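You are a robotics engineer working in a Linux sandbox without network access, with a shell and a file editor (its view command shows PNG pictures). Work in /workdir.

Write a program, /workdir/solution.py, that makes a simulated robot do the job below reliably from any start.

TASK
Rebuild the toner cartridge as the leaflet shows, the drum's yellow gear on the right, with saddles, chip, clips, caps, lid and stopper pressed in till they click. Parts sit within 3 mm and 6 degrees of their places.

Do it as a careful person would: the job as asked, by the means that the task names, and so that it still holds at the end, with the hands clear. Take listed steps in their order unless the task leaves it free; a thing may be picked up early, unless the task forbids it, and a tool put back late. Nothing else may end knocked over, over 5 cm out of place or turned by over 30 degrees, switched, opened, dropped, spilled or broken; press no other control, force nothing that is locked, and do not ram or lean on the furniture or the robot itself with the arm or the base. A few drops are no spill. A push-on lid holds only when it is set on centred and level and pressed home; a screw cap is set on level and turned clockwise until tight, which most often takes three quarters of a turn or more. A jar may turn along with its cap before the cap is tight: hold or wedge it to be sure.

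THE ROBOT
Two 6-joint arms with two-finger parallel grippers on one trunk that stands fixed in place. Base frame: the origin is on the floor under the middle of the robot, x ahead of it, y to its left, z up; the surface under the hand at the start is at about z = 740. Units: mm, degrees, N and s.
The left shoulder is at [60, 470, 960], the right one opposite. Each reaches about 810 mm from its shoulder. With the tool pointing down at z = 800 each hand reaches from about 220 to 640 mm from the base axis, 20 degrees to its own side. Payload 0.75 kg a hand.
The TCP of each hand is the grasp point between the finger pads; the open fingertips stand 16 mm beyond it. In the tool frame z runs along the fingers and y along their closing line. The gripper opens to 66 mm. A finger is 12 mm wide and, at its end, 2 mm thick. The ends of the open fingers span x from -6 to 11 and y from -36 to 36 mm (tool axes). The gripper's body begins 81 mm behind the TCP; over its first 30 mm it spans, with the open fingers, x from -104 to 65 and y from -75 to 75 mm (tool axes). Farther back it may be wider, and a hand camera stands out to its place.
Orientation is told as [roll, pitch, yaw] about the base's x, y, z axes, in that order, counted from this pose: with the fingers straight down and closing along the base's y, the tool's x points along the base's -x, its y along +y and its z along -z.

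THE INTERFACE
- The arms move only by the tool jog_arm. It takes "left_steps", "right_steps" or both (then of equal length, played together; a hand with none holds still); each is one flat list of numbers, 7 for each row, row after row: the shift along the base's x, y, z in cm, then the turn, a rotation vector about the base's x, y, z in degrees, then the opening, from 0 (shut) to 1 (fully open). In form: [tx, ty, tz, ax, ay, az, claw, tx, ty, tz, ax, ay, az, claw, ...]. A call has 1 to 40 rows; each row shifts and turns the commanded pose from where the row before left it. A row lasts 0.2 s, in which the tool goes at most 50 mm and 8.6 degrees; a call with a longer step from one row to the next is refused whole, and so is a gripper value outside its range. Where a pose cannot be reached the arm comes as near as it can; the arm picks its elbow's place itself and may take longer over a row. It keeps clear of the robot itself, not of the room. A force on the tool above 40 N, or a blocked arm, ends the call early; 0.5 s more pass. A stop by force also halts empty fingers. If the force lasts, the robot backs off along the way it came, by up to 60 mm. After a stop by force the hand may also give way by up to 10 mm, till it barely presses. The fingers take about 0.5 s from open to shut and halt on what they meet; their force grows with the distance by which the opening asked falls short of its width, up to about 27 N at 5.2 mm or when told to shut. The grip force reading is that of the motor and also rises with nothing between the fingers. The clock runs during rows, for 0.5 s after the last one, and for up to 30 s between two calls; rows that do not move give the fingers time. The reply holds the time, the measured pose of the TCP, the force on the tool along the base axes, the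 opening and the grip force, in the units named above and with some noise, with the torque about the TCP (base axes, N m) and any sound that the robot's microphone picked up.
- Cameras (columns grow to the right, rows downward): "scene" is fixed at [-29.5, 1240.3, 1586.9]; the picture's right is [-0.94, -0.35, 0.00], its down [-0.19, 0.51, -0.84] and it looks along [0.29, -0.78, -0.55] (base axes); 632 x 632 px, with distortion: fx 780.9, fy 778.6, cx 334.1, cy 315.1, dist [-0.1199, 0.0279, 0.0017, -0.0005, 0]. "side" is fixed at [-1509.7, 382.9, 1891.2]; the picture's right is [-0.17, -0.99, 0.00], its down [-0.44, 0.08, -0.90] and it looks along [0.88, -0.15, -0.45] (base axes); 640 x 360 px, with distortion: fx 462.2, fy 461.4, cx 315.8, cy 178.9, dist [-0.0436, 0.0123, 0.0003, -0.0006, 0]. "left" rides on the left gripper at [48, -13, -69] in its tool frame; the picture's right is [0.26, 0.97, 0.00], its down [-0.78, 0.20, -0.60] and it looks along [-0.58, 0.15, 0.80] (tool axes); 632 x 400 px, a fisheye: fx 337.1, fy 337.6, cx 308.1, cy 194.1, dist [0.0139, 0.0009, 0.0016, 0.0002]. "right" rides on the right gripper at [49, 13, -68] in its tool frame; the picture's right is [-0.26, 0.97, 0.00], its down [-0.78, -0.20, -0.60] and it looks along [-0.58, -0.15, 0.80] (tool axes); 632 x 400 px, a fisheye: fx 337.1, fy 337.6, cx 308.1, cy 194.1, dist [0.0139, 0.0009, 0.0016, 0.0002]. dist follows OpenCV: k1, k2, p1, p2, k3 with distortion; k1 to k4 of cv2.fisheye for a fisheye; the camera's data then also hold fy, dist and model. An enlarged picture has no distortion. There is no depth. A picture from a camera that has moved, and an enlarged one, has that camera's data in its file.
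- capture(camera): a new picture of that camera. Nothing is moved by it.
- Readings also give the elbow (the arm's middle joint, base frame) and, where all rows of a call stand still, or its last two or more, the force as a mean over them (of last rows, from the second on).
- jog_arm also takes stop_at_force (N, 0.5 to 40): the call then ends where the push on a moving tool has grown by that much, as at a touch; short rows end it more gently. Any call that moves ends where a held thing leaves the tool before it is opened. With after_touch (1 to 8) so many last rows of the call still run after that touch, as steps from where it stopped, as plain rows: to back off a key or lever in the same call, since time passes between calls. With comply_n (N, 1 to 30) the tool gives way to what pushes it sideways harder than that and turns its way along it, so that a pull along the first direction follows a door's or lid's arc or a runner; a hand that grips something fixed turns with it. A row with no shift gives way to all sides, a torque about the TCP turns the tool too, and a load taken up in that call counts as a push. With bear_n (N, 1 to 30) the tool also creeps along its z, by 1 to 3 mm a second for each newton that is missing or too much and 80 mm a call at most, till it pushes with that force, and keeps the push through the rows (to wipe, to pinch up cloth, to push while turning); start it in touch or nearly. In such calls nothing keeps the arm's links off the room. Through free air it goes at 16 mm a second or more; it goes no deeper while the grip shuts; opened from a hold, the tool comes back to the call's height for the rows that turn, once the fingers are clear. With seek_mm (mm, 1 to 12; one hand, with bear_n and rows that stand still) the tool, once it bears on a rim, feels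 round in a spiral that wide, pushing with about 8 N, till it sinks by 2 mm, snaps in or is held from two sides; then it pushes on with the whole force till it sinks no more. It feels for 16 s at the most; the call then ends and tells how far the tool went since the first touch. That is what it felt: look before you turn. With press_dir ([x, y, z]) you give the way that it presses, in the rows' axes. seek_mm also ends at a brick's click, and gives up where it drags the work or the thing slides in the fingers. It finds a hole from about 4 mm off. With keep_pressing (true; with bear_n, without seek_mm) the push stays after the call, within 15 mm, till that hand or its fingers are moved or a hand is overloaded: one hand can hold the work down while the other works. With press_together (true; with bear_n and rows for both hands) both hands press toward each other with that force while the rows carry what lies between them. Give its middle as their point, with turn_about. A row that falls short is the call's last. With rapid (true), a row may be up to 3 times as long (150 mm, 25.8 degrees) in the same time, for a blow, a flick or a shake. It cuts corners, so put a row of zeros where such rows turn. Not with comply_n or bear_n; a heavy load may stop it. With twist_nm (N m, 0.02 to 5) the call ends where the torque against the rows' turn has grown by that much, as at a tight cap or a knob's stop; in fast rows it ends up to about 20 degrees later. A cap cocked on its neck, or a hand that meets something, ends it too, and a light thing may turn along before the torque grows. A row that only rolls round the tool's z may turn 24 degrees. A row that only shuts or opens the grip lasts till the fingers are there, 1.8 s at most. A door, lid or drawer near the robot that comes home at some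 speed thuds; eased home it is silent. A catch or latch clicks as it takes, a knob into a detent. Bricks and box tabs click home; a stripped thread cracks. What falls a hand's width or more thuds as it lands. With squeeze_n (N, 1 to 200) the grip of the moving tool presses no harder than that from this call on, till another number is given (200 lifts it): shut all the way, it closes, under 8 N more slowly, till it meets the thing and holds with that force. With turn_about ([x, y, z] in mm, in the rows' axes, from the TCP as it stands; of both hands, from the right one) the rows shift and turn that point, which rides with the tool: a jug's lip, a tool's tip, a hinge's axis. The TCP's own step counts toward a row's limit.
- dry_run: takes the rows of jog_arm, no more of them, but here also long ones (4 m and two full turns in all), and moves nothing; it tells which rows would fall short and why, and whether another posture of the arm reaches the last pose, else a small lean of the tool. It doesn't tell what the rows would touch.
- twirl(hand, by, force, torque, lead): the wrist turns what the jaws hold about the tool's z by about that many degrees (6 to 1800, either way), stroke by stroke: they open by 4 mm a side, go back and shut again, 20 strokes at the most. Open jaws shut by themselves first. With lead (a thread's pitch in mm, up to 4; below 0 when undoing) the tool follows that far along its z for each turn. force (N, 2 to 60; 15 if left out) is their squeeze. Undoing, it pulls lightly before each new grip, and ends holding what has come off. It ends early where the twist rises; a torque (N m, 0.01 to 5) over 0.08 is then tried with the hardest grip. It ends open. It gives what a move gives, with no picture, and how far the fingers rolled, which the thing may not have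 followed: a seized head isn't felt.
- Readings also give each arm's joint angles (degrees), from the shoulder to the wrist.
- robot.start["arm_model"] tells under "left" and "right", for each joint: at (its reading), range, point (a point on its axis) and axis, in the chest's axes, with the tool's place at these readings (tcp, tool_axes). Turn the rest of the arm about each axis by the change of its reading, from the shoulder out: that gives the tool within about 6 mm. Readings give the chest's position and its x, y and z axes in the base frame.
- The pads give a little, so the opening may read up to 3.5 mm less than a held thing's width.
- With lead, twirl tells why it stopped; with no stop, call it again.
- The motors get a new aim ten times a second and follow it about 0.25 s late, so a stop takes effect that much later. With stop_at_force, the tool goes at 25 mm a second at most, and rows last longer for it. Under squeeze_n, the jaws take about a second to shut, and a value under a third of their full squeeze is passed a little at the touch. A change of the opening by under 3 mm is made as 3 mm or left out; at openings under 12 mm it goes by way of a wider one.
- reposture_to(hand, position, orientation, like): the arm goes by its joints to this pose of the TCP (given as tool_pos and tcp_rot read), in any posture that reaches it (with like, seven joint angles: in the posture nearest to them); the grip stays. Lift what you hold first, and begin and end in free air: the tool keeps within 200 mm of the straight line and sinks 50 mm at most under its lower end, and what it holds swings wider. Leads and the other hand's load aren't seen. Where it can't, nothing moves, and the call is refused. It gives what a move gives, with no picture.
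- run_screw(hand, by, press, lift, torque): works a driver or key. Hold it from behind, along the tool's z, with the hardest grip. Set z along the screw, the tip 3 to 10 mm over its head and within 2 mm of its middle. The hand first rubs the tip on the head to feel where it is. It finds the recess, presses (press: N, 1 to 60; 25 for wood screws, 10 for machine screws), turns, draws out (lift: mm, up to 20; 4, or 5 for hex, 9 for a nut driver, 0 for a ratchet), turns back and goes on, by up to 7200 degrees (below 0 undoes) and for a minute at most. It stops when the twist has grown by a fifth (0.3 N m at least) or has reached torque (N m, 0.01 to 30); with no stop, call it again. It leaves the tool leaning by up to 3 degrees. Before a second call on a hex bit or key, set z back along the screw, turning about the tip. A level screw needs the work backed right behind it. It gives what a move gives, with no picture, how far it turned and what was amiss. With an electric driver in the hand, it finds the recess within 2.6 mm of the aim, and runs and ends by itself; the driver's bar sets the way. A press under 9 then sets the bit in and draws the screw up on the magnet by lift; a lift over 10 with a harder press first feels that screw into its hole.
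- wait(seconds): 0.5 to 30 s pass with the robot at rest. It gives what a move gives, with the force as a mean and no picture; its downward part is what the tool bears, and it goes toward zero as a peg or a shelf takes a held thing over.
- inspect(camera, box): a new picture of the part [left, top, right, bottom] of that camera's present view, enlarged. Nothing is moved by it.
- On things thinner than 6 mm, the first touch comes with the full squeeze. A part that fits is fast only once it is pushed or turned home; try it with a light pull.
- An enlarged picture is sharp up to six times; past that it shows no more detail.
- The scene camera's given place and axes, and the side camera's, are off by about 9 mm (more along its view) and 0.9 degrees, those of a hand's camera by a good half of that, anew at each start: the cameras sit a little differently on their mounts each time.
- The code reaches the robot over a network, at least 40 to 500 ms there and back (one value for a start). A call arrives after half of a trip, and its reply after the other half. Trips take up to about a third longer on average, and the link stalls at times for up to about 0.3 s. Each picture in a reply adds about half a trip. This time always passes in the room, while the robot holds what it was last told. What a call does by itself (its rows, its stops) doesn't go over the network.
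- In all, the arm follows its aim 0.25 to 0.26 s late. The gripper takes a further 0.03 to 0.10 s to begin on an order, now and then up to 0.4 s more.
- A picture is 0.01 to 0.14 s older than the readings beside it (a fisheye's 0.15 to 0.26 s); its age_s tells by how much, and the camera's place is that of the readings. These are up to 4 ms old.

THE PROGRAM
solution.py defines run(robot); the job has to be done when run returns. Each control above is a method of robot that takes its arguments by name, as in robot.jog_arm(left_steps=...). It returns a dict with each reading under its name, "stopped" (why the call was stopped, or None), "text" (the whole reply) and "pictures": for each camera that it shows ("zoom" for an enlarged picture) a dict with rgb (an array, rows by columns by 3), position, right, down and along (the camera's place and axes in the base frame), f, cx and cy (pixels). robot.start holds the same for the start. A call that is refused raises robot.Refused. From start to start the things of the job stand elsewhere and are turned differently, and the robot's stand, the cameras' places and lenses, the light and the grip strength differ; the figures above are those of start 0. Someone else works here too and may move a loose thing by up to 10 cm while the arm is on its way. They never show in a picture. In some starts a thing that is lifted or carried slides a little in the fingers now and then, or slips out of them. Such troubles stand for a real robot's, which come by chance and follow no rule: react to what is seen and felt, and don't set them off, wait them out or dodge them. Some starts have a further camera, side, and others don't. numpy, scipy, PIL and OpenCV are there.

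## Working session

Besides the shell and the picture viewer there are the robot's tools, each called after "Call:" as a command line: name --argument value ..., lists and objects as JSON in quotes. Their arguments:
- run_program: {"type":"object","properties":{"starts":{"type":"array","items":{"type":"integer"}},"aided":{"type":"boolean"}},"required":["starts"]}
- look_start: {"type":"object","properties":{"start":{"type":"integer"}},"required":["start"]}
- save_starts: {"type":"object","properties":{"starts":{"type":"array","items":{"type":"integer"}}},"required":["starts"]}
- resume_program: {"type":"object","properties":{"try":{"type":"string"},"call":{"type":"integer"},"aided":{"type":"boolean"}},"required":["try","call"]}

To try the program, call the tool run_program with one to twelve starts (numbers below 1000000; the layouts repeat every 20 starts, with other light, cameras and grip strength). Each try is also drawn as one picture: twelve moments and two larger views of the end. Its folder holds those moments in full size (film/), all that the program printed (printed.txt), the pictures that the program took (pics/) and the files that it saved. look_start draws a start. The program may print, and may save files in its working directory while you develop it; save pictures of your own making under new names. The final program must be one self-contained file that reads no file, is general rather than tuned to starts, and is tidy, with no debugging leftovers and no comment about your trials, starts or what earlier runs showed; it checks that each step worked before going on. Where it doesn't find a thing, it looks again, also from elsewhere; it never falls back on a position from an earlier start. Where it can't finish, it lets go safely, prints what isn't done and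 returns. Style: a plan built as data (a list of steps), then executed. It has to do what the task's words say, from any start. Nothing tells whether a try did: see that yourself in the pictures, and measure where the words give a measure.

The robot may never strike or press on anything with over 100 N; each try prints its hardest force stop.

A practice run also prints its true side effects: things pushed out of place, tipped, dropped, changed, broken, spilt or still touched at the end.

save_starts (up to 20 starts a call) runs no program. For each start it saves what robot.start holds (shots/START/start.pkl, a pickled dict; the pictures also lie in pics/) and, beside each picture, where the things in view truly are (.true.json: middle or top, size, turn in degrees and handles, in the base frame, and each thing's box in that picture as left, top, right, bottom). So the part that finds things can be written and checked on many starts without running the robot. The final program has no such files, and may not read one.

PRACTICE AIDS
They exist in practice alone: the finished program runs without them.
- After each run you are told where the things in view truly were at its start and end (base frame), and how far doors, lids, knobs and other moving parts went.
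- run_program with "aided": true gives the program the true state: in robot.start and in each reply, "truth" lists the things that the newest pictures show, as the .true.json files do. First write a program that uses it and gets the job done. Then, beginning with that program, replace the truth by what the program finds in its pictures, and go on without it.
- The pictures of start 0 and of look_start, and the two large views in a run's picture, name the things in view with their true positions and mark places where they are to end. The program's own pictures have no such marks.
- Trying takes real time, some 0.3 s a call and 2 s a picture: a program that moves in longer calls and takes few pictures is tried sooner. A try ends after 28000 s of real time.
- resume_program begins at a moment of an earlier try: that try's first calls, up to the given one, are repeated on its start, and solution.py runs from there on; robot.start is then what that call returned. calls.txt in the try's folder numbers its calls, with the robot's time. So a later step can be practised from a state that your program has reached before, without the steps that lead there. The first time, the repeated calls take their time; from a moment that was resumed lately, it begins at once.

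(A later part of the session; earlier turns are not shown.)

```bash
cd /workdir; cat dev/src/40* dev/src/50*
```

```text
# ---------------------------------------------------------------- the arms

UPPER_ARM, FOREARM, HAND = np.hypot(300, 60), 300.0, 199.75
CRANK = np.degrees(np.arctan2(60, 300))
LOWEST = np.array([-120, -95, 30, -150, 15, -165])
HIGHEST = np.array([120, 66, 170, 150, 118, 165])
SAG = np.array([0, -1.5, -0.3, 0, -0.15, 0])
STICTION = np.array([0.22, 0.68, 0.28, 0.08, 0.05, 0.2])
STIFFNESS = np.array([43, 265, 227, 78, 37, 10.4])
FULL_GAP = 66.0
STILL = [np.zeros(6)]

FINGER = Solid([Piece(rectangle(-1.8, 7.8, 0, 1.6, 16),
                      np.array([(-16.5, 3.5, -28), (23, 3.5, -28), (17.5, 19, -28), (-11.5, 19, -28)])),
                Piece(rectangle(-16.5, 23, 3.5, 19, -28), rectangle(-24, 24, 4, 22, -45)),
                box(-18, 24, 2, 20, -68, -45)], 1.5)
PALM = Solid([box(-18, 24, -74, 74, -98, -68), box(42, 65, -25, 25, -95, -70), box(-28, 28, -28, 28, -200, -98),
              prism(1, -22, 22, [(-98.5, -95.7), (-60.5, -113.5), (-20, -110), (-20, -134), (-70, -134), (-108, -116.5)])], 4)
UPPER_LINK = Solid([box(-45, 45, -45, 45, 60, UPPER_ARM + 35)], 10)
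FORE_LINK = Solid([box(-30, FOREARM + 30, -35, 35, -30, 30)], 10)


class FingerEdges:
    """The edges of both fingers that show in the hand's own camera."""
    CORNERS = np.array([(15.7, 16.1, -20.2), (7.9, 1.58, 16.2), (7.8, 0.18, 15.95), (-1.65, -0.08, 15.2), (-13.5, 3.1, -19.8)])
    middle, radius = np.array([3, 0, 8.0]), 10.0

    def __init__(self, gap):
        rows = np.array([np.r_[a + (b - a) * s + Y * gap / 2, unit(b - a)] for a, b in zip(self.CORNERS, self.CORNERS[1:])
                         for s in spaced(np.linalg.norm(b - a), 0.5)])
        self.rows = np.r_[rows, rows * [1, -1, 1, 1, -1, 1]]

    def outline(self, eye, most):
        return np.split(thinned(self.rows, most), 2, 1)


def fingers(tool, gap, margin=0.0):
    return [Body(FINGER, tool @ np.diag([1, k, 1, 1]) @ shift(Y * gap / 2), margin) for k in (1, -1)]


class Arm:
    """One arm. Joint angles are true ones (readings plus offset) unless they are named otherwise."""

    def __init__(self, robot, hand):
        self.robot, self.hand = robot, hand
        self.side = 1.0 if hand == 'right' else -1.0
        self.shoulder = np.array([60, -470 * self.side, 960.0])
        self.mount = self.seen_mount = shift(47.8, 12.67 * self.side, -69.45) @ turn(Z * (90 + 14.9 * self.side)) @ turn(X * -36.67)
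        self.offset = np.zeros(6)
        self.opening = FULL_GAP
        self.lens = robot.start['pictures'][hand]
        self.twin = self.held = self.grasp = self.aim = self.slack = None
        self.note(robot.start)

    def note(self, reply):
        tool = np.eye(4)
        tool[:3, :3] = Rotation.from_euler('xyz', reply[self.hand + '_tcp_rot'], degrees=True).as_matrix() * [-1, 1, -1]
        tool[:3, 3] = reply[self.hand + '_tool_pos']
        self.reading = self.solve(tool)
        self.gap = reply[self.hand + '_finger_gap']
        self.reply = reply

    @property
    def angles(self):
        return self.reading + self.offset

    @property
    def tool(self):
        return self.forward(self.angles)

    def frames(self, q):
        """The poses of the upper arm at the shoulder, the forearm at the elbow, the wrist and the tool."""
        upper = shift(self.shoulder) @ turn(Z * self.side * q[0]) @ turn(Y * (q[1] + CRANK))
        fore = upper @ shift(0, 0, UPPER_ARM) @ turn(Y * (q[2] - CRANK - 90))
        wrist = fore @ shift(FOREARM, 0, 0) @ turn(X * self.side * q[3]) @ turn(Y * q[4]) @ turn(X * self.side * q[5])
        return upper, fore, wrist, wrist @ shift(HAND, 0, 0) @ turn(Y * 90)

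    def forward(self, q):
        return self.frames(q)[3]

    def bodies(self, q, gap):
        upper, fore, _, tool = self.frames(q)
        return fingers(tool, gap) + [Body(PALM, tool, 4), Body(FORE_LINK, fore, 10), Body(UPPER_LINK, upper, 10)]

    def solve(self, T):
        """Joint angles for one tool pose or a stack of them; the elbow is straight where it is too far."""
        x, z = T[..., :3, 0], T[..., :3, 2]
        w = T[..., :3, 3] - HAND * z - self.shoulder
        d = np.minimum(np.linalg.norm(w, axis=-1), UPPER_ARM + FOREARM - 1e-6)
        swing = np.arctan2(w[..., 1], w[..., 0])
        inner = np.arccos(np.clip((UPPER_ARM ** 2 + d * d - FOREARM ** 2) / (2 * UPPER_ARM * d), -1, 1))
        lift = np.arctan2(np.hypot(w[..., 0], w[..., 1]), w[..., 2]) - inner
        bend = np.arccos(np.clip((d * d - UPPER_ARM ** 2 - FOREARM ** 2) / (2 * UPPER_ARM * FOREARM), -1, 1))
        fore = np.stack([np.sin(lift + bend) * np.cos(swing), np.sin(lift + bend) * np.sin(swing),
                         np.cos(lift + bend)], -1)
        across = np.stack([-np.sin(swing), np.cos(swing), 0 * swing], -1)
        roll = np.arctan2((z * across).sum(-1), -(z * np.cross(fore, across)).sum(-1))
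        pitch = np.arccos(np.clip((z * fore).sum(-1), -1, 1))
        spin = np.arctan2((fore * np.cross(z, x)).sum(-1), -(fore * x).sum(-1))
        q = np.degrees(np.stack([swing, lift, bend, roll, pitch, spin], -1))
        return q * [self.side, 1, 1, self.side, 1, self.side] + [0, -CRANK, CRANK, 0, 0, 0]

    def strain(self, T):
        """How awkward tool poses are for this arm; infinite where they cannot be reached."""
        q = self.solve(T)
        room = np.minimum(q - LOWEST, HIGHEST - q)
        cost = (np.maximum(1 - room / [20, 10, 30, 40, 20, 20], 0) ** 2).sum(-1) + (q[..., 3] / 120) ** 2
        return np.where(room.min(-1) >= 0, cost, np.inf)

    def jacobian(self, point):
        """The step of a point that rides with the tool for a degree of each joint, as columns."""
        local = inv(self.tool) @ shift(point)
        return np.array([step_between(shift(point), self.forward(self.angles + 0.01 * e) @ local) for e in np.eye(6)]).T * 100

    def yielding(self, point, force):
        """How far each joint's command must lie beyond it for that point to push with that force."""
        return np.degrees(np.degrees(force @ self.jacobian(point)[:3] / 1000) / STIFFNESS)

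    def line(self, start, goal, pace=12.0):
        """Joint angles along a straight line that starts and ends gently; pace in mm a row."""
        step = step_between(start, goal)
        length = max(np.linalg.norm(step[:3]), np.linalg.norm(step[3:]) * 5)
        return [self.solve(nudge(start, step * s)) for s in eased(length / pace)]

    def sweep(self, start, goal, pace=30.0):
        """Joint angles that change evenly, starting and ending gently."""
        d = np.abs(goal - start)
        length = max(10 * np.hypot(d[0], d[1] + d[2] / 2) + 4 * (d[3] + d[4]), 5 * np.hypot(d[1:5].sum(), d[0] + d[5]))
        return [start + (goal - start) * s for s in eased(length / pace)]

    def follow(self, path, hold=False):
        """Play joint angles. Each joint is led by as much as it sticks, and let go of at the end unless it is to hold."""
        at, way, aims = self.angles, np.zeros(6), []
        for q in path:
            moving = np.abs(q - at) > 0.03
            at, way = np.where(moving, q, at), np.where(moving, np.sign(q - at), way)
            aims.append(at + way * STICTION)
        self.command(aims + [aims[-1]] * 2 + ([] if hold else [aims[-1], at]))
        self.aim, self.slack = self.aim if hold else None, (way * STICTION)[:3] * hold

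    def command(self, aims):
        """Take the joints' commands through these angles."""
        poses = [self.forward(q - self.offset + SAG) for q in [self.angles if self.aim is None else self.aim, *aims]]
        rows, self.aim = [], aims[-1]
        for a, b in zip(poses, poses[1:]):
            step = step_between(a, b)
            count = int(max(np.linalg.norm(step[:3]) / 48, np.linalg.norm(step[3:]) / 8.3)) + 1
            rows += [step / count] * count
        self.play(rows)

    def inch(self, point, step):
        """Shift a point of the tool by a small step with a row that does not turn, since only such rows are followed
        finely. The row depends on which of the three big joints must slip, and on the slack in their friction."""
        J, before, limit = self.jacobian(point), self.angles, STICTION[:3]
        wrist = -np.linalg.solve(J[3:, 3:], J[3:, :3])
        by_wrist = J[:3, 3:] @ wrist
        by_all, options = J[:3, :3] + by_wrist, []
        for way in np.array(list(product((-1, 0, 1), repeat=3))):
            taken = (way * limit - self.slack) * (way != 0)
            effect, wanted = np.where(way, by_all, by_wrist), step - by_wrist @ taken
            more = np.linalg.solve(effect.T @ effect + 0.01 * np.eye(3), effect.T @ wanted)
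            more = np.where(way, way * np.maximum(way * more, 0), np.clip(more, -limit - self.slack, limit - self.slack))
            options.append((np.linalg.norm(effect @ more - wanted) + 0.15 * np.linalg.norm((taken + more) / limit), taken + more))
        _, change = min(options, key=lambda option: option[0])
        row = np.r_[by_all @ change, 0, 0, 0]
        rows = [row] if np.linalg.norm(row) > 2 else [row + np.r_[0, 0, 2, 0, 0, 0], np.r_[0, 0, -2, 0, 0, 0]]
        self.aim = (before if self.aim is None else self.aim) + np.r_[change, wrist @ change]
        self.play(rows + STILL * 2)
        moved = (self.angles - before)[:3]
        self.slack = np.where(np.abs(moved) > 0.1, np.sign(moved) * limit, np.clip(self.slack + change - moved, -limit, limit))

    def play(self, rows):
        """Send rows (mm and degrees)."""
        claw = float(np.clip(self.opening / FULL_GAP, 0, 1))
        for k in range(0, len(rows), 40):
            flat = [float(v) for row in rows[k:k + 40] for v in (*row[:3] / 10, *row[3:], claw)]
            self.note(self.robot.jog_arm(**{self.hand + '_steps': flat}))
            self.twin.note(self.reply)
            if self.reply['stopped']:
                self.aim = None
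                raise Trouble('the %s arm was stopped: %s' % (self.hand, self.reply['stopped']))


def eased(rows):
    count = int(rows * 1.5) + 2
    return (1 - np.cos(np.pi * np.arange(1, count + 1) / count)) / 2

# ---------------------------------------------------------------- seeing

# Brightness, red over green and green over blue, as logarithms and against the bare table.
PAINTS = {
    'table': (0, 0, 0), 'shade': (-0.3, 0.01, 0.03), 'floor': (-0.4, -0.01, -0.06), 'wood': (-0.17, 0.1, 0.14),
    'black': (-0.9, -0.05, -0.15), 'white': (0.3, -0.07, -0.12), 'grey': (0, -0.07, -0.16), 'blue': (-0.28, -0.35, -0.55),
    'green': (-0.45, -0.5, 0.2), 'teal': (-0.46, -0.93, 0.02), 'yellow': (0, 0, 0.58), 'amber': (-0.03, 0.13, 0.38),
    'orange': (-0.24, 0.35, 0.55), 'red': (-0.38, 0.77, -0.02), 'brown': (-0.65, 0.13, 0.03),
}


def pixels(lens, local):
    """Where points given in a camera's frame show in its picture."""
    scale = 1 / np.maximum(local[:, 2], 1e-3)
    if lens.get('model') == 'fisheye':
        radius = np.hypot(local[:, 0], local[:, 1]) + 1e-9
        angle = np.arctan2(radius, local[:, 2])
        scale = angle * np.polyval(np.r_[lens['dist'][::-1], 1], angle ** 2) / radius
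    return local[:, :2] * scale[:, None] * [lens['f'], lens.get('fy', lens['f'])] + [lens['cx'], lens['cy']]


class View:
    """A camera at a pose, and the bodies that stand in its view."""

    def __init__(self, lens, camera, screens):
        self.lens, self.camera, self.screens = lens, camera, screens
        self.size = np.array(lens['rgb'].shape[1::-1])

    @property
    def eye(self):
        return self.camera[:3, 3]

    def project(self, points):
        return pixels(self.lens, apply(inv(self.camera), np.atleast_2d(points)))

    def scale(self, point):
        """Pixels to a millimetre at that point."""
        return np.linalg.norm(np.diff(self.project([point, point + self.camera[:3, 0]]), axis=0))

    def sees(self, points, subject=None):
        uv = self.project(points)
        seen = ((uv > 3) & (uv < self.size - 4)).all(1)
        for solid, pose, margin in self.screens:
            if solid is not subject and seen.any() and in_line(self.eye, points[seen], apply(pose, solid.middle), solid.radius + margin):
                back = inv(pose)
                seen[seen] = ~solid.hides(apply(back, self.eye), apply(back, points[seen]), margin)
        return seen


class Shot(View):
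    """A view and its picture."""

    @cached_property
    def image(self):
        return cv2.GaussianBlur(np.sqrt(self.lens['rgb'].astype('f4') / 255 + 0.01), (0, 0), 0.8)

    def edges(self, solid, pose, most):
        """The solid's edge points and directions that this picture should show, in the solid's frame."""
        points, along = solid.outline(apply(inv(pose), self.eye), most)
        seen = self.sees(apply(pose, points), solid)
        return points[seen], along[seen]

    def place(self, points, along, pose):
        """Pixels and normals in the picture of such edge points."""
        uv = self.project(apply(pose, points))
        return uv, unit(self.project(apply(pose, points + 0.05 * along)) - uv) @ [[0, 1], [-1, 0]]

    def offsets(self, uv, normals, reach):
        """How far along each normal the nearest clear edge lies, and how clear it is."""
        steps = np.arange(-reach - 1, reach + 2)
        profile = 0
        for aside in (-2, 0, 2):
            xy = ((uv + aside * normals @ [[0, 1], [-1, 0]])[:, None] + steps[:, None] * normals[:, None]).astype('f4')
            profile = profile + cv2.remap(self.image, xy, None, cv2.INTER_LINEAR, borderMode=cv2.BORDER_REPLICATE) / 3
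        slope = np.linalg.norm(profile[:, 2:] - profile[:, :-2], axis=2)
        before, here, after = slope[:, :-2], slope[:, 1:-1], slope[:, 2:]
        score = (here >= before) * (here > after) * (here > 0.012) * np.sqrt(here) * np.exp(-1.4 * (steps[2:-2] / reach) ** 2)
        best = np.arange(len(uv)), score.argmax(1)
        a, b, c = before[best], here[best], after[best]
        fine = np.clip(0.5 * (a - c) / np.minimum(a - 2 * b + c, -1e-9), -0.5, 0.5)
        return steps[2:-2][best[1]] + fine, (score[best] > 0) * b / (b + 0.036)

    def edge_maps(self, step):
        """Blurred maps, shrunk by step, of the edges that face each of eight directions."""
        small = cv2.GaussianBlur(cv2.resize(self.image, None, fx=1 / step, fy=1 / step, interpolation=cv2.INTER_AREA), (0, 0), 0.6)
        gx, gy = cv2.Sobel(small, -1, 1, 0) / 4, cv2.Sobel(small, -1, 0, 1) / 4
        maps = []
        for angle in np.arange(8) * np.pi / 8:
            c, s = np.float32(np.cos(angle)), np.float32(np.sin(angle))
            g = np.maximum(np.linalg.norm(c * gx + s * gy, axis=2) - 1.5 * np.linalg.norm(c * gy - s * gx, axis=2), 0)
            maps.append(cv2.GaussianBlur(cv2.dilate(g / (g + 0.06), np.ones((3, 3))), (0, 0), 1.0))
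        return np.array(maps)

    @cached_property
    def paints(self):
        """For each paint, how likely it is at each pixel."""
        r, g, b = np.moveaxis(np.log(self.image) * 2, 2, 0)
        tone = np.dstack([(r + g + b) / 3, r - g, g - b])
        sample = tone[::4, ::4].reshape(-1, 3)
        beige = sample[(np.abs(sample - (-0.45, 0.1, 0.22)) < (0.6, 0.13, 0.18)).all(1)]
        tone -= np.median(beige, 0) if len(beige) > 200 else (-0.4, 0.1, 0.2)
        tone[..., 0] = np.maximum(tone[..., 0], PAINTS['black'][0])
        odds = {name: (1 + (((tone - value) / (0.28, 0.07, 0.08)) ** 2).sum(2, dtype='f4')) ** -4 for name, value in PAINTS.items()}
        total = sum(odds.values())
        return {name: value / total for name, value in odds.items()}

    def colour_match(self, solid, pose):
        """How well the picture has the solid's paints where they should be."""
        eye = apply(inv(pose), self.eye)
        shown = np.flatnonzero((unit(eye - solid.skin) * solid.normals).sum(1) > 0.4)
        shares = []
        for paint in set(solid.paints[shown]) - {None}:
            points = solid.skin[thinned(shown[solid.paints[shown] == paint], 150)]
            points = apply(pose, points[~solid.hides(eye, points)])
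            u, v = self.project(points[self.sees(points, solid)]).round().astype(int).T
            shares += [self.paints[paint][v, u].mean()] if len(u) > 3 else []
        return np.mean(shares) if shares else 0.0


def in_line(eye, points, centre, radius):
    rays = points - eye
    share = np.clip(rays @ (centre - eye) / (rays * rays).sum(1), 0, 1)
    return np.linalg.norm(eye + rays * share[:, None] - centre, axis=1).min() < radius


def moved_about(pose, pivot, step):
    return nudge(shift(pivot), step) @ shift(-pivot) @ pose


def fit(solid, pose, shots, slack, reach, expected=None, axes=np.eye(3)):
    """Draw the solid's edges onto those in the shots, from up to reach mm off. It may differ from the expected
    pose by about slack (mm and degrees along the axes). Returns the pose and the share of its edges found."""
    expected = pose if expected is None else expected
    weigh = np.kron(np.eye(2), axes.T) / np.asarray(slack, float)[:, None]
    found, count = 0.0, 0
    for stage, share in enumerate((1, 0.8, 0.6, 0.4, 0.25, 0.15, 0.1, 0.1)):
        if stage in (0, 4):
            edges = [shot.edges(solid, pose, 900) for shot in shots]
        pivot = apply(pose, solid.middle)
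        terms = []
        for shot, (points, along) in zip(shots, edges):
            if len(points) >= 20:
                world = apply(pose, points)
                uv, normals = shot.place(points, along, pose)
                scale = shot.scale(world.mean(0))
                noise = 0.5 + 0.1 * scale
                span = int(np.clip(reach * share * scale, 2 * noise + 2, 30))
                off, clear = shot.offsets(uv, normals, span)
                pull = np.stack([((shot.project(world + 0.01 * e) - uv) * normals).sum(1) * 100 for e in np.eye(3)], 1)
                terms.append(np.c_[pull, np.radians(np.cross(world - pivot, pull)), off, clear,
                                   np.tile([span / 4, noise, 8 / np.sqrt(len(off))], (len(off), 1))])
        if not terms:
            return pose, 0.0
        terms = np.concatenate(terms)
        J, (off, clear, width, noise, weight) = terms[:, :6], terms[:, 6:].T
        back = weigh @ step_between(pose @ shift(solid.middle), expected @ shift(solid.middle))
        step = np.zeros(6)
        for _ in range(5):
            w = clear * weight / noise ** 2 / (1 + ((off - J @ step) / width) ** 2) / 4
            step = np.linalg.solve((J.T * w) @ J + weigh.T @ weigh, (J.T * w) @ off + weigh.T @ back)
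        pose = moved_about(pose, pivot, step)
        found = np.average((np.abs(off - J @ step) < noise + 0.2) * np.minimum(2 * clear, 1), weights=weight)
    return pose, found


def slide(solid, guesses, shot, reach, normal=Z):
    """Shift each guessed pose by up to reach mm in a plane to where its edges match best; the best come first."""
    centre = apply(guesses[0], solid.middle)
    scale = shot.scale(centre)
    step = max(2, round(scale * (2.0 if solid.radius > 50 else 0.8)))
    span = int(np.ceil(reach * scale / step))
    maps = shot.edge_maps(step)
    windows = np.lib.stride_tricks.sliding_window_view(
        np.pad(maps, ((0, 0), (span, span), (span, span)), constant_values=0.15), (2 * span + 1,) * 2, (1, 2))
    results = []
    for pose in guesses:
        points, along = shot.edges(solid, pose, 150 + int(solid.radius))
        if len(points) >= 20:
            uv, normals = shot.place(points, along, pose)
            facing = np.round(np.arctan2(normals[:, 1], normals[:, 0]) / (np.pi / 8)).astype(int) % 8
            u, v = np.minimum(uv // step, np.array(maps.shape[:0:-1]) - 1).astype(int).T
            match = windows[facing, v, u].mean(0)
            wanted = (np.array(np.unravel_index(match.argmax(), match.shape))[::-1] - span) * step
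            centre = apply(pose, points.mean(0))
            pull = (shot.project(centre + np.eye(3)) - shot.project(centre)).T
            results.append((match.max(), shift(np.linalg.solve(np.r_[pull, [normal]], np.r_[wanted, 0])) @ pose))
    return [pose for _, pose in sorted(results, key=lambda result: -result[0])]


CELL, CORNER, CELLS = 2.5, np.array([150, -600.0]), (256, 480)


def table_cells(height):
    return np.c_[np.indices(CELLS).reshape(2, -1).T * CELL + CORNER, np.full(np.prod(CELLS), height)]


def chart(shots, height, paints, known=()):
    """The table from above, at a height: how likely each paint is in each cell, the known bodies left out."""
    cells = table_cells(height)
    sums, weights = np.zeros((len(paints), *CELLS), 'f4'), np.full(CELLS, 1e-6, 'f4')
    for shot in shots:
        free = np.ones(shot.size[::-1], 'f4')
        for solid, pose, _ in known:
            uv = shot.project(apply(pose, solid.probes))
            u, v = uv[((uv >= 0) & (uv < shot.size)).all(1)].astype(int).T
            free[v, u] = 0
        free = cv2.erode(free, np.ones((7, 7)))
        coarse = cells.reshape(*CELLS, 3)[2::4, 2::4]
        seen = shot.sees(coarse.reshape(-1, 3)).reshape(coarse.shape[:2]).astype('u1')
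        nearness = (300 / np.linalg.norm(coarse - shot.eye, axis=2)) ** 6
        weight = (cv2.erode(seen, np.ones((3, 3))) * nearness).repeat(4, 0).repeat(4, 1)
        uv = shot.project(cells).reshape(*CELLS, 2).astype('f4')
        sums += np.array([cv2.remap(shot.paints[name] * free, uv, None, cv2.INTER_LINEAR) for name in paints]) * weight
        weights += weight
    return dict(zip(paints, sums / (weights + 0.01)))


def sightings(kind, rest, shots, count, known=(), allowed=True):
    """The poses at which the shots look most like a thing of this kind in this rest, with their scores."""
    solid = kind.solid
    eye = apply(inv(rest), Z * 1e4)
    top = np.flatnonzero(((solid.normals @ rest[2, :3]) > 0.6) & solid.paints.astype(bool))
    top = top[~solid.hides(eye, solid.skin[top])]
    points, paints = apply(rest, solid.skin[top]), solid.paints[top]
    names, areas = np.unique(paints, return_counts=True)
    samples = [(name, p[:2], share / min(area, 40)) for name, area, share in zip(names, areas, areas ** 0.3 / (areas ** 0.3).sum())
               for p in points[paints == name][np.random.default_rng(0).permutation(area)[:40]]]
    half = np.abs(apply(rest, solid.corners)[:, :2]).max(0) + 9
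    samples += [(names[areas.argmax()], half * (s, k)[::order], -1 / 40)
                for s in np.linspace(-1, 1, 10) for k in (-1, 1) for order in (1, -1)]
    pad = int(np.linalg.norm(half) / CELL) + 2
    maps = {name: np.pad(m, pad) for name, m in chart(shots, points[:, 2].mean() - 2, names, known).items()}
    best, yaws = np.full(CELLS, -1.0, 'f4'), np.zeros(CELLS)
    for yaw in np.arange(0, 360, np.clip(400 / solid.radius, 3, 45)):
        score, R = np.zeros(CELLS, 'f4'), turn(Z * yaw)[:2, :2]
        for name, point, weight in samples:
            i, j = (R @ point / CELL).round().astype(int) + pad
            score += np.float32(weight) * maps[name][i:i + CELLS[0], j:j + CELLS[1]]
        yaws[score > best] = yaw
        best = np.maximum(best, score)
    found, best = [], np.where(allowed, best, -1)
    for _ in range(count):
        i, j = np.unravel_index(best.argmax(), CELLS)
        found.append((best[i, j], shift(*(CORNER + CELL * np.array([i, j])), 0) @ turn(Z * yaws[i, j]) @ rest))
        cv2.circle(best, (int(j), int(i)), int(min(half.max(), 40) / CELL), -1, -1)
    return found
```

```bash
cd /workdir; cat dev/src/60* dev/src/70*
```

```text
# ---------------------------------------------------------------- moving about and looking

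FURNITURE = [Body(Solid([piece], 200), np.eye(4)) for piece in (
    box(150, 1000, -1000, 1000, 600, TABLE), box(-400, 175, -700, 700, 600, 840), box(765, 1000, -1000, 1000, 600, 1000))]
UNKNOWN = Body(Solid([prism(1, -400, 400, [(560, TABLE), (800, TABLE), (800, 990), (620, 990)])], 200), np.eye(4))
FOOTPRINT = Solid([box(-132, 132, -61, 58.5, 0, 47), box(-86, -54, -77, -61, 0, 47)], 20)
DOWN = turn(Y * 180)


class Rig:
    """Both arms among the things on the table."""

    def __init__(self, robot, parts):
        self.robot = robot
        self.arms = [Arm(robot, 'left'), Arm(robot, 'right')]
        self.arms[0].twin, self.arms[1].twin = self.arms[::-1]
        self.shell, self.parts = Part('shell'), parts
        self.rack, self.background = Part('rack'), [UNKNOWN]
        self.edge = self.place = None

    def things(self, but=()):
        """The bodies of all that has been found, held things too."""
        for arm in self.arms:
            if arm.held:
                arm.held.pose = arm.tool @ inv(arm.grasp)
        for part in self.parts:
            if part.fitted:
                part.pose = self.shell.pose @ part.seat
        return [p.body for p in [self.shell, self.rack, *self.parts] if p.pose is not None and p not in but]

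    def obstacles(self, but=()):
        return FURNITURE + self.background + self.things(but)

    def clear(self, arm, path, margin):
        """Whether the arm, with what it holds, keeps that far from everything along a path of joint angles."""
        other = arm.twin
        around = self.obstacles([arm.held]) + [b._replace(margin=b.margin + 25) for b in other.bodies(other.angles, other.gap)]
        for q in path:
            movers = arm.bodies(q, max(arm.gap, arm.opening))
            if arm.held:
                load = Body(arm.held.solid, arm.forward(q) @ inv(arm.grasp))
                if touches([load], movers[3:]):
                    return False
                movers.append(load)
            if touches(movers, around, margin):
                return False
        return True

    def route(self, arm, goal):
        """A path of joint angles through free air to a tool pose, or None."""
        start, end = arm.angles, arm.solve(goal)
        for rise, fall in ((0, 0), (6, 6), (0, 12), (12, 0), (12, 12), (22, 22), (35, 35)):
            stops = [start, *([start - np.eye(6)[1] * rise] if rise else []), *([end - np.eye(6)[1] * fall] if fall else []), end]
            legs = list(zip(stops, stops[1:]))
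            checks = [q for a, b in legs for q in arm.sweep(a, b, 18)]
            away = [q for q in checks if np.abs(q - start).max() > 2.5]
            if min(q[1] for q in stops) > LOWEST[1] - 5 and self.clear(arm, away[::4] + away, 7):
                return [q for a, b in legs for q in arm.sweep(a, b, 20 if arm.held else 32)]

    def travel(self, arm, goal):
        path = self.route(arm, goal)
        if path is None and not self.parked(arm.twin):
            self.park(arm.twin)
            path = self.route(arm, goal)
        if path is None:
            raise Trouble('there is no free way for the %s arm' % arm.hand)
        self.drive(arm, path)

    def drive(self, arm, path):
        stopped = arm.follow(path)
        if stopped:
            raise Trouble('the %s arm was stopped: %s' % (arm.hand, stopped))

    def parking(self, arm):
        return shift(300, -450 * arm.side, 960) @ DOWN

    def parked(self, arm):
        return np.linalg.norm(step_between(arm.tool, self.parking(arm))) < 40

    def park(self, arm):
        if not self.parked(arm):
            path = self.route(arm, self.parking(arm))
            self.drive(arm, path or arm.sweep(arm.angles, arm.angles - np.eye(6)[1] * 15) + arm.sweep(
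                arm.angles - np.eye(6)[1] * 15, arm.solve(self.parking(arm))))

    def screens(self, arm, tool, but):
        """What may stand in the view of an arm's camera."""
        other = arm.twin
        others = [b._replace(margin=b.margin + 3) for b in other.bodies(other.angles, other.gap)]
        return fingers(tool, arm.gap, 1.5) + others + [b._replace(margin=0.7) for b in self.things(but)]

    def shoot(self, arm, points=None, but=()):
        """A picture from an arm's camera, enlarged to take in the points if there are any; but: what is looked at."""
        camera = arm.tool @ arm.mount
        if points is None:
            picture = self.robot.capture(camera=arm.hand)['pictures'][arm.hand]
        else:
            size = np.array(arm.lens['rgb'].shape[1::-1])
            uv = np.clip(pixels(arm.lens, apply(inv(camera), points)), 0, size)
            least = max(105, 60 * arm.lens['f'] / np.linalg.norm(np.mean(points, 0) - camera[:3, 3]))
            half = np.minimum(max(np.ptp(uv, axis=0).max(), least), size) / 2
            middle = np.clip((uv.min(0) + uv.max(0)) / 2, half, size - half)
            frame = [int(v) for v in (*(middle - half), *(middle + half))]
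            picture = self.robot.inspect(camera=arm.hand, box=frame)['pictures']['zoom']
        return Shot(picture, camera, self.screens(arm, arm.tool, but))

    def viewpoints(self, arm, target, distances, leans):
        """Tool poses within reach whose camera has the target in front of it, with their strain."""
        ray = apply(arm.mount @ turn(X * 11), Z) - arm.mount[:3, 3]
        spins = about(Z, 20) @ turn(X * 180) @ upright(ray) @ shift(-arm.mount[:3, 3])
        poses = np.concatenate([shift(target) @ turn(Z * side) @ turn(Y * lean) @ shift(Z * distance) @ spins
                                for distance in distances for lean in leans for side in range(0, 360, 30 if lean else 360)])
        strain = arm.strain(poses)
        return poses[strain < np.inf], strain[strain < np.inf]

    def share_seen(self, arm, tool, points, but):
        view = View(arm.lens, tool @ arm.mount, self.screens(arm, tool, but))
        return view.sees(points).mean()

    def face(self, arms, points, distances, leans, but=(), dislike=None, enough=0.95):
        """Bring one of the arms to where its camera sees the points; returns that arm, or None."""
        target, options = points.mean(0), []
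        for arm in arms:
            poses, cost = self.viewpoints(arm, target, distances, leans)
            cost += np.abs(arm.solve(poses) - arm.angles) @ [1, 1, 1, 1, 1, 0.5] / 400
            cost += dislike(arm, poses) if dislike else 0
            options += [(c, arm, pose) for c, pose in zip(cost, poses)]
        options.sort(key=lambda option: option[0])
        for need in (enough, 0.75 * enough, 0.4 * enough):
            for _, arm, pose in options[:400]:
                if self.share_seen(arm, pose, points, but) >= need and self.clear(arm, [arm.solve(pose)], 25):
                    self.travel(arm, pose)
                    return arm
# ---------------------------------------------------------------- calibrating and finding

# The shell's pose in the frame of an arm's camera, at these joint readings.
Sight = namedtuple('Sight', 'arm reading local')


def grid_over(middle, half_x, half_y):
    return middle + np.array([(x * half_x, y * half_y, 0) for x in (-1, 0, 1) for y in (-1, 0, 1)])


def bounds(solid, pose, margin=0.0):
    return apply(pose, list(product(*zip(solid.low - margin, solid.high + margin))))


class Senses(Rig):
    """The rig, able to learn its own errors and to find the things."""

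    def measure_mount(self, arm):
        """Find where the camera truly sits on the hand, from the look of the fingers."""
        edges = FingerEdges(arm.gap)
        for attempt in range(4):
            tool = arm.tool
            shot = self.shoot(arm, apply(tool, edges.rows[::8, :3]))
            shot.screens = []
            ray = unit(apply(tool, edges.middle) - shot.eye)
            guesses = slide(edges, [shift(ray * d) @ tool for d in range(-15, 16, 3)], shot, 16, ray)
            seen, found = max((fit(edges, pose, [shot], (9, 9, 9, 0.4, 0.4, 0.4), 2.5, tool) for pose in guesses[:3]),
                              key=lambda result: result[1])
            LOG('mount', arm.hand, found, (inv(seen) @ shot.camera)[:3, 3] - arm.mount[:3, 3])
            if found > 0.75:
                arm.mount = arm.seen_mount = inv(seen) @ shot.camera
                return
            self.travel(arm, shift(60, 70 * arm.side, 0) @ tool)
        raise Trouble('the %s camera does not show the fingers' % arm.hand)

    def scan(self, low, high, times):
        """Wide pictures that show each spot of this stretch of the table so many times, as far as they can."""
        def spots(pitch):
            return np.array([(low[0] + (high[0] - low[0]) * u, low[1] + (high[1] - low[1]) * v, TABLE)
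                             for u in spaced(high[0] - low[0], pitch) for v in spaced(high[1] - low[1], pitch)])

        cells, options, shots = spots(30), [], []
        for arm, spot in product(self.arms, spots(130)):
            poses, strain = self.viewpoints(arm, spot, (330,), (0, 20))
            for pose in thinned(poses[strain < 1], 14):
                view = View(arm.lens, pose @ arm.mount, fingers(pose, FULL_GAP, 4))
                options.append((arm, pose, view.sees(cells) & (unit(view.eye - cells)[:, 2] > 0.68)))
        wanted, chosen = np.full(len(cells), times), []
        while options and len(chosen) < 14:
            arm, pose, seen = options.pop(np.argmax([(wanted[seen] ** 2).sum() for _, _, seen in options]))
            if (wanted[seen] ** 2).sum() < max(2, len(cells) / 60):
                break
            if not touches(arm.bodies(arm.solve(pose), FULL_GAP), self.obstacles(), 20):
                wanted = np.maximum(wanted - seen, 0)
                chosen.append((arm, pose))
        for arm in self.arms:
            for pose in sorted((pose for a, pose in chosen if a is arm), key=lambda pose: arm.solve(pose)[5]):
                self.travel(arm, pose)
                shots.append(self.shoot(arm, but=[self.shell, self.rack, *self.parts]))
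            self.park(arm)
        return shots

    def shell_in(self, shot, guesses, doubt):
        """The shell's pose as one shot has it when the camera's own is doubt mm off, and how well it fits."""
        solid = self.shell.solid
        ray = unit(apply(guesses[0], solid.middle) - shot.eye)
        spread = (-1, -0.5, 0, 0.5, 1) if doubt > 6 else (0,)
        guesses = [shift(ray * far * doubt / 2) @ moved_about(pose, apply(pose, solid.middle), np.r_[0, 0, 0, ray * roll * doubt / 7])
                   for pose in guesses for far in spread for roll in spread]
        fits = [fit(solid, pose, [shot], (20, 20, 20, 5, 5, 5), 5) for pose in slide(solid, guesses, shot, doubt + 5, ray)[:4]]
        pose, _ = max(fits, key=lambda result: result[1], default=(guesses[0], 0))
        return fit(solid, pose, [shot], (20, 20, 20, 5, 5, 5), 2.5)

    def shell_anywhere(self, arm):
        """Find the shell wherever it stands in the view of an arm's camera."""
        shell = self.shell
        _, pose = sightings(shell.kind, shell.kind.rests[0], [self.shoot(arm)], 1)[0]
        shot = self.shoot(arm, bounds(shell.solid, pose, 25))
        flipped = moved_about(pose, apply(pose, shell.solid.middle), np.r_[0, 0, 0, 0, 0, 180])
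        return max((self.shell_in(shot, [guess], 35) for guess in (pose, flipped)), key=lambda result: result[1])

    def calibrate(self):
        """Find the joints' offsets and the shell, from pictures of the shell in many postures."""
        shell, (left, right), sights = self.shell, self.arms, []
        for arm in self.arms:
            self.park(arm)
        for arm in self.arms:
            self.measure_mount(arm)
        shell.pose = None
        shell.pose = sightings(shell.kind, shell.kind.rests[0], self.scan((330, -300), (680, 300), 1), 1)[0][1]
        for arm, wanted in ((left, 7), (right, 7), (left, 8)):
            failed = []
            while (good := sum(sight.arm is arm for sight in sights)) < wanted:
                def sameness(arm, poses):
                    postures = failed + [sight.reading for sight in sights if sight.arm is arm]
                    gaps = [np.linalg.norm((arm.solve(poses) - q) / (25, 30, 40, 45, 40, 90), axis=1) for q in postures]
                    return sum(4 * np.exp(-gap ** 2 / 3) for gap in gaps)

                self.face([arm], apply(shell.pose, grid_over(Z * 25, 110, 45)), (240, 300), (0, 20, 35, 48) if good else (0, 20, 30),
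                          [shell], sameness, 0.75)
                shot = self.shoot(arm, bounds(shell.solid, shell.pose, 10 if good > 2 else 30))
                pose, found = self.shell_in(shot, [shell.pose], (45, 30, 20, 10)[min(good, 3)]) if sights else (None, 0)
                if found < 0.5:
                    pose, found = self.shell_anywhere(arm)
                LOG('calib', arm.hand, found, arm.angles, step_between(shell.pose, pose))
                if found < 0.5:
                    failed.append(arm.reading)
                    if len(failed) > 4:
                        raise Trouble('the %s camera cannot make out the shell' % arm.hand)
                    continue
                sights.append(Sight(arm, arm.reading, inv(shot.camera) @ pose))
                if self.solve_offsets(sights, pose) > 6:
                    raise Trouble('the shell has been moved')
            self.park(arm)

    def solve_offsets(self, sights, latest):
        """Set the joint offsets, the cameras' slight turns and the shell's pose that explain the sights best.
        Returns the worst misfit in mm."""
        def unpack(x):
            errors = {arm: (e[:6], moved_about(arm.seen_mount, FingerEdges.middle, np.r_[0, 0, 0, e[6:]]))
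                      for arm, e in zip(self.arms, x[3:].reshape(2, 9))}
            return shift(x[0], x[1], TABLE) @ turn(Z * x[2]), errors

        def misfits(pose, errors):
            return np.array([step_between(pose, arm.forward(reading + errors[arm][0]) @ errors[arm][1] @ local)
                             for arm, reading, local in sights])

        def residuals(x):
            seen = misfits(*unpack(x)) / (0.7, 0.7, 0.7, 0.25, 0.25, 0.2)
            soften = (1 + (seen ** 2).sum(1, keepdims=True) / 12) ** -0.35
            return np.r_[(seen * soften).ravel(), x[3:] / np.tile((0.6, 0.8, 0.8, 2, 2, 3, 0.2, 0.2, 0.2), 2)]

        start = np.r_[latest[:2, 3], heading(latest[:, 0]), np.ravel([np.r_[arm.offset, 0, 0, 0] for arm in self.arms])]
        self.shell.pose, errors = unpack(least_squares(residuals, start).x)
        for arm in self.arms:
            arm.offset, arm.mount = errors[arm]
        LOG('  solved', [a.offset for a in self.arms], np.linalg.norm(misfits(self.shell.pose, errors)[:, :3], axis=1).max(), np.sqrt((misfits(self.shell.pose, errors) ** 2).mean(0)))
        return np.linalg.norm(misfits(self.shell.pose, errors)[:, :3], axis=1).max()

    def survey(self):
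        """Find the table's edge, the rack, the parts, and whatever else stands at the back."""
        shots = self.scan((180, -580), (740, 580), 2)
        DUMP('survey', shots)
        view = chart(shots, TABLE, ['table', 'shade'])
        bare = np.median(view['table'][:80, 60:-60], axis=1)
        self.edge = CORNER[0] + CELL * (3 + np.argmax(np.cumsum(0.4 - bare)))
        self.background = [UNKNOWN._replace(pose=shift(self.shell.middle[0] - 480, 0, 0))]
        _, self.rack.pose = sightings(self.rack.kind, self.rack.kind.rests[0], shots, 1)[0]
        self.rack.pose, found = fit(self.rack.solid, self.rack.pose, shots, (8, 8, 0.1, 0.05, 0.05, 4), 10)
        LOG('edge', self.edge, 'rack', self.rack.middle, found)
        for part in self.parts[::-1]:
            if part.kind.long:
                self.search(part, shots)
        self.outline_background(view['table'] + view['shade'] < 0.4)
        for part in self.parts:
            if not part.kind.long:
                self.search(part, shots)

    def outline_background(self, covered):
        """What covers the back of the table and is no thing of the job is kept clear of, as a wall."""
        cells = table_cells(TABLE + 2)
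        for solid, pose, _ in self.things():
            local = apply(inv(pose), cells)
            covered &= ((local < solid.low - 28) | (local > solid.high + 28)).any(1).reshape(CELLS)
        crowded = covered.reshape(CELLS[0] // 8, 8, -1, 8).mean((1, 3)) > 0.45
        corners = [(x, y) for x, y in CORNER + 8 * CELL * np.argwhere(crowded) if x > 520 and abs(y) < 480]
        fronts = {y: min(x for x, beside in corners if abs(beside - y) < 30) for _, y in corners}
        pieces = [prism(1, y, y + 20, [(x - 10, TABLE), (900, TABLE), (900, 990), (x + 40, 990)]) for y, x in fronts.items()]
        self.background = [Body(Solid(pieces, 200), np.eye(4))] if pieces else []
        LOG('background', {int(y): int(x) for y, x in sorted(fronts.items())[::3]})

    def search(self, part, shots):
        """Look closely at the likeliest places in these shots till the part is found there."""
        kind, part.pose = part.kind, None
        cells = table_cells(TABLE + 2)
        allowed = (cells[:, 0] > self.edge) & (cells[:, 0] < 760) & (np.abs(cells[:, 1]) < 580)
        for solid, pose, _ in [] if kind.long else self.background:
            allowed[allowed] = solid.depth(apply(inv(pose), cells[allowed])) > 20
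        known = self.things([self.rack])
        candidates = [s for rest in kind.rests[:2] for s in sightings(kind, rest, shots, 4, known, allowed.reshape(CELLS))]
        tried = []
        for score, pose in sorted(candidates, key=lambda candidate: -candidate[0]):
            if kind.long:
                pose = self.laid(kind, pose, shots)
            middle = apply(pose, kind.solid.middle)
            if score > 0.08 and len(tried) < 4 and all(np.linalg.norm(middle - t) > 12 for t in tried):
                tried.append(middle)
                part.pose = pose
                LOG('candidate', kind.name, score, middle)
                if self.examine(part):
                    return True
                part.pose = None
        return False

    def examine(self, part):
        """Take a close look at where the part should lie; whether it is there."""
        long = part.kind.long
        arm = self.face(self.arms, bounds(part.solid, part.pose, 2 if long else 12), (260, 320) if long else (170, 210),
                        (0, 15, 30) if long else (20, 32), [part], enough=0.85 if long else 0.99)
        return arm is not None and self.recognise(part, self.shoot(arm, bounds(part.solid, part.pose, 20), [part]), 14)

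    def recognise(self, part, shot, reach, anyhow=True):
        """Fit the part to a shot as it lay or, if it may lie anyhow, in the way of lying that fits best."""
        kind, solid = part.kind, part.solid
        turned = [moved_about(part.pose, part.middle, np.r_[0, 0, 0, 0, 0, a]) for a in (0, -3, 3, 180, 177, 183)]
        groups = [turned[:3], turned[3:]] if kind.long else [turned[:1]] + [
            [shift(*part.middle[:2], 0) @ pose for pose in kind.turnings(rest, 140 / solid.radius)] for rest in kind.rests]
        slack = (5, 5, 0.4, 0.15, 0.15, 3 if kind.long else 8)
        results = [fit(solid, part.pose, [shot], slack, 3)]
        for guesses in groups if anyhow else groups[:1]:
            results += [fit(solid, pose, [shot], slack, 4 if kind.long else 2)
                        for pose in slide(solid, guesses, shot, reach)[:1 if kind.long else 4]]
        found, colour, pose = max(((found, shot.colour_match(solid, pose), pose) for pose, found in results),
                                  key=lambda result: result[0] + 0.6 * result[1])
        LOG('  recognise', kind.name, found, colour, apply(pose, solid.middle), pose[2, :3], round(heading(pose[:, 0])), np.sort([r[1] for r in results])[::-1][:6])
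        DUMP('recognise', (kind.name, shot, part.pose, pose))
        if found > (0.45 if kind.long else 0.6) and colour > 0.15:
            part.pose = pose
            return True
        return False

    def laid(self, kind, pose, shots):
        """Fit a long part to wide shots. A roller lies on the rack or on the table, or leans from one to the other."""
        if kind.rolls:
            pose, _ = fit(kind.solid, pose, shots, (8, 8, 6, 3, 3, 3), 8)
            over = (np.abs(apply(inv(self.rack.pose) @ pose, np.outer(np.linspace(-110, 110, 11), X))[:, :2]) < (87, 106)).all(1)
            if over.any() and over.sum() < 6:
                return pose
            pose = shift(*pose[:2, 3], 0) @ turn(Z * heading(pose[:, 0])) @ kind.rests[int(over.any())]
        return fit(kind.solid, pose, shots, (8, 8, 0.1, 0.05, 0.05, 3), 8)[0]

    def find_shell(self):
        """Take a close look at the shell where it should stand."""
        shell = self.shell
        shell.pose = shift(*shell.pose[:2, 3], TABLE) @ turn(Z * heading(shell.pose[:, 0]))
        arm = self.face(self.arms, apply(shell.pose, grid_over(Z * 25, 120, 55)), (260, 320), (0, 15), [shell])
        pose, found = self.shell_in(self.shoot(arm, bounds(shell.solid, shell.pose, 20)), [shell.pose], 10)
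        LOG('find shell', found, step_between(shell.pose, pose))
        if found < 0.45:
            raise Trouble('the shell is not where it was')
        shell.pose = shift(*pose[:2, 3], TABLE) @ turn(Z * heading(pose[:, 0]))
```

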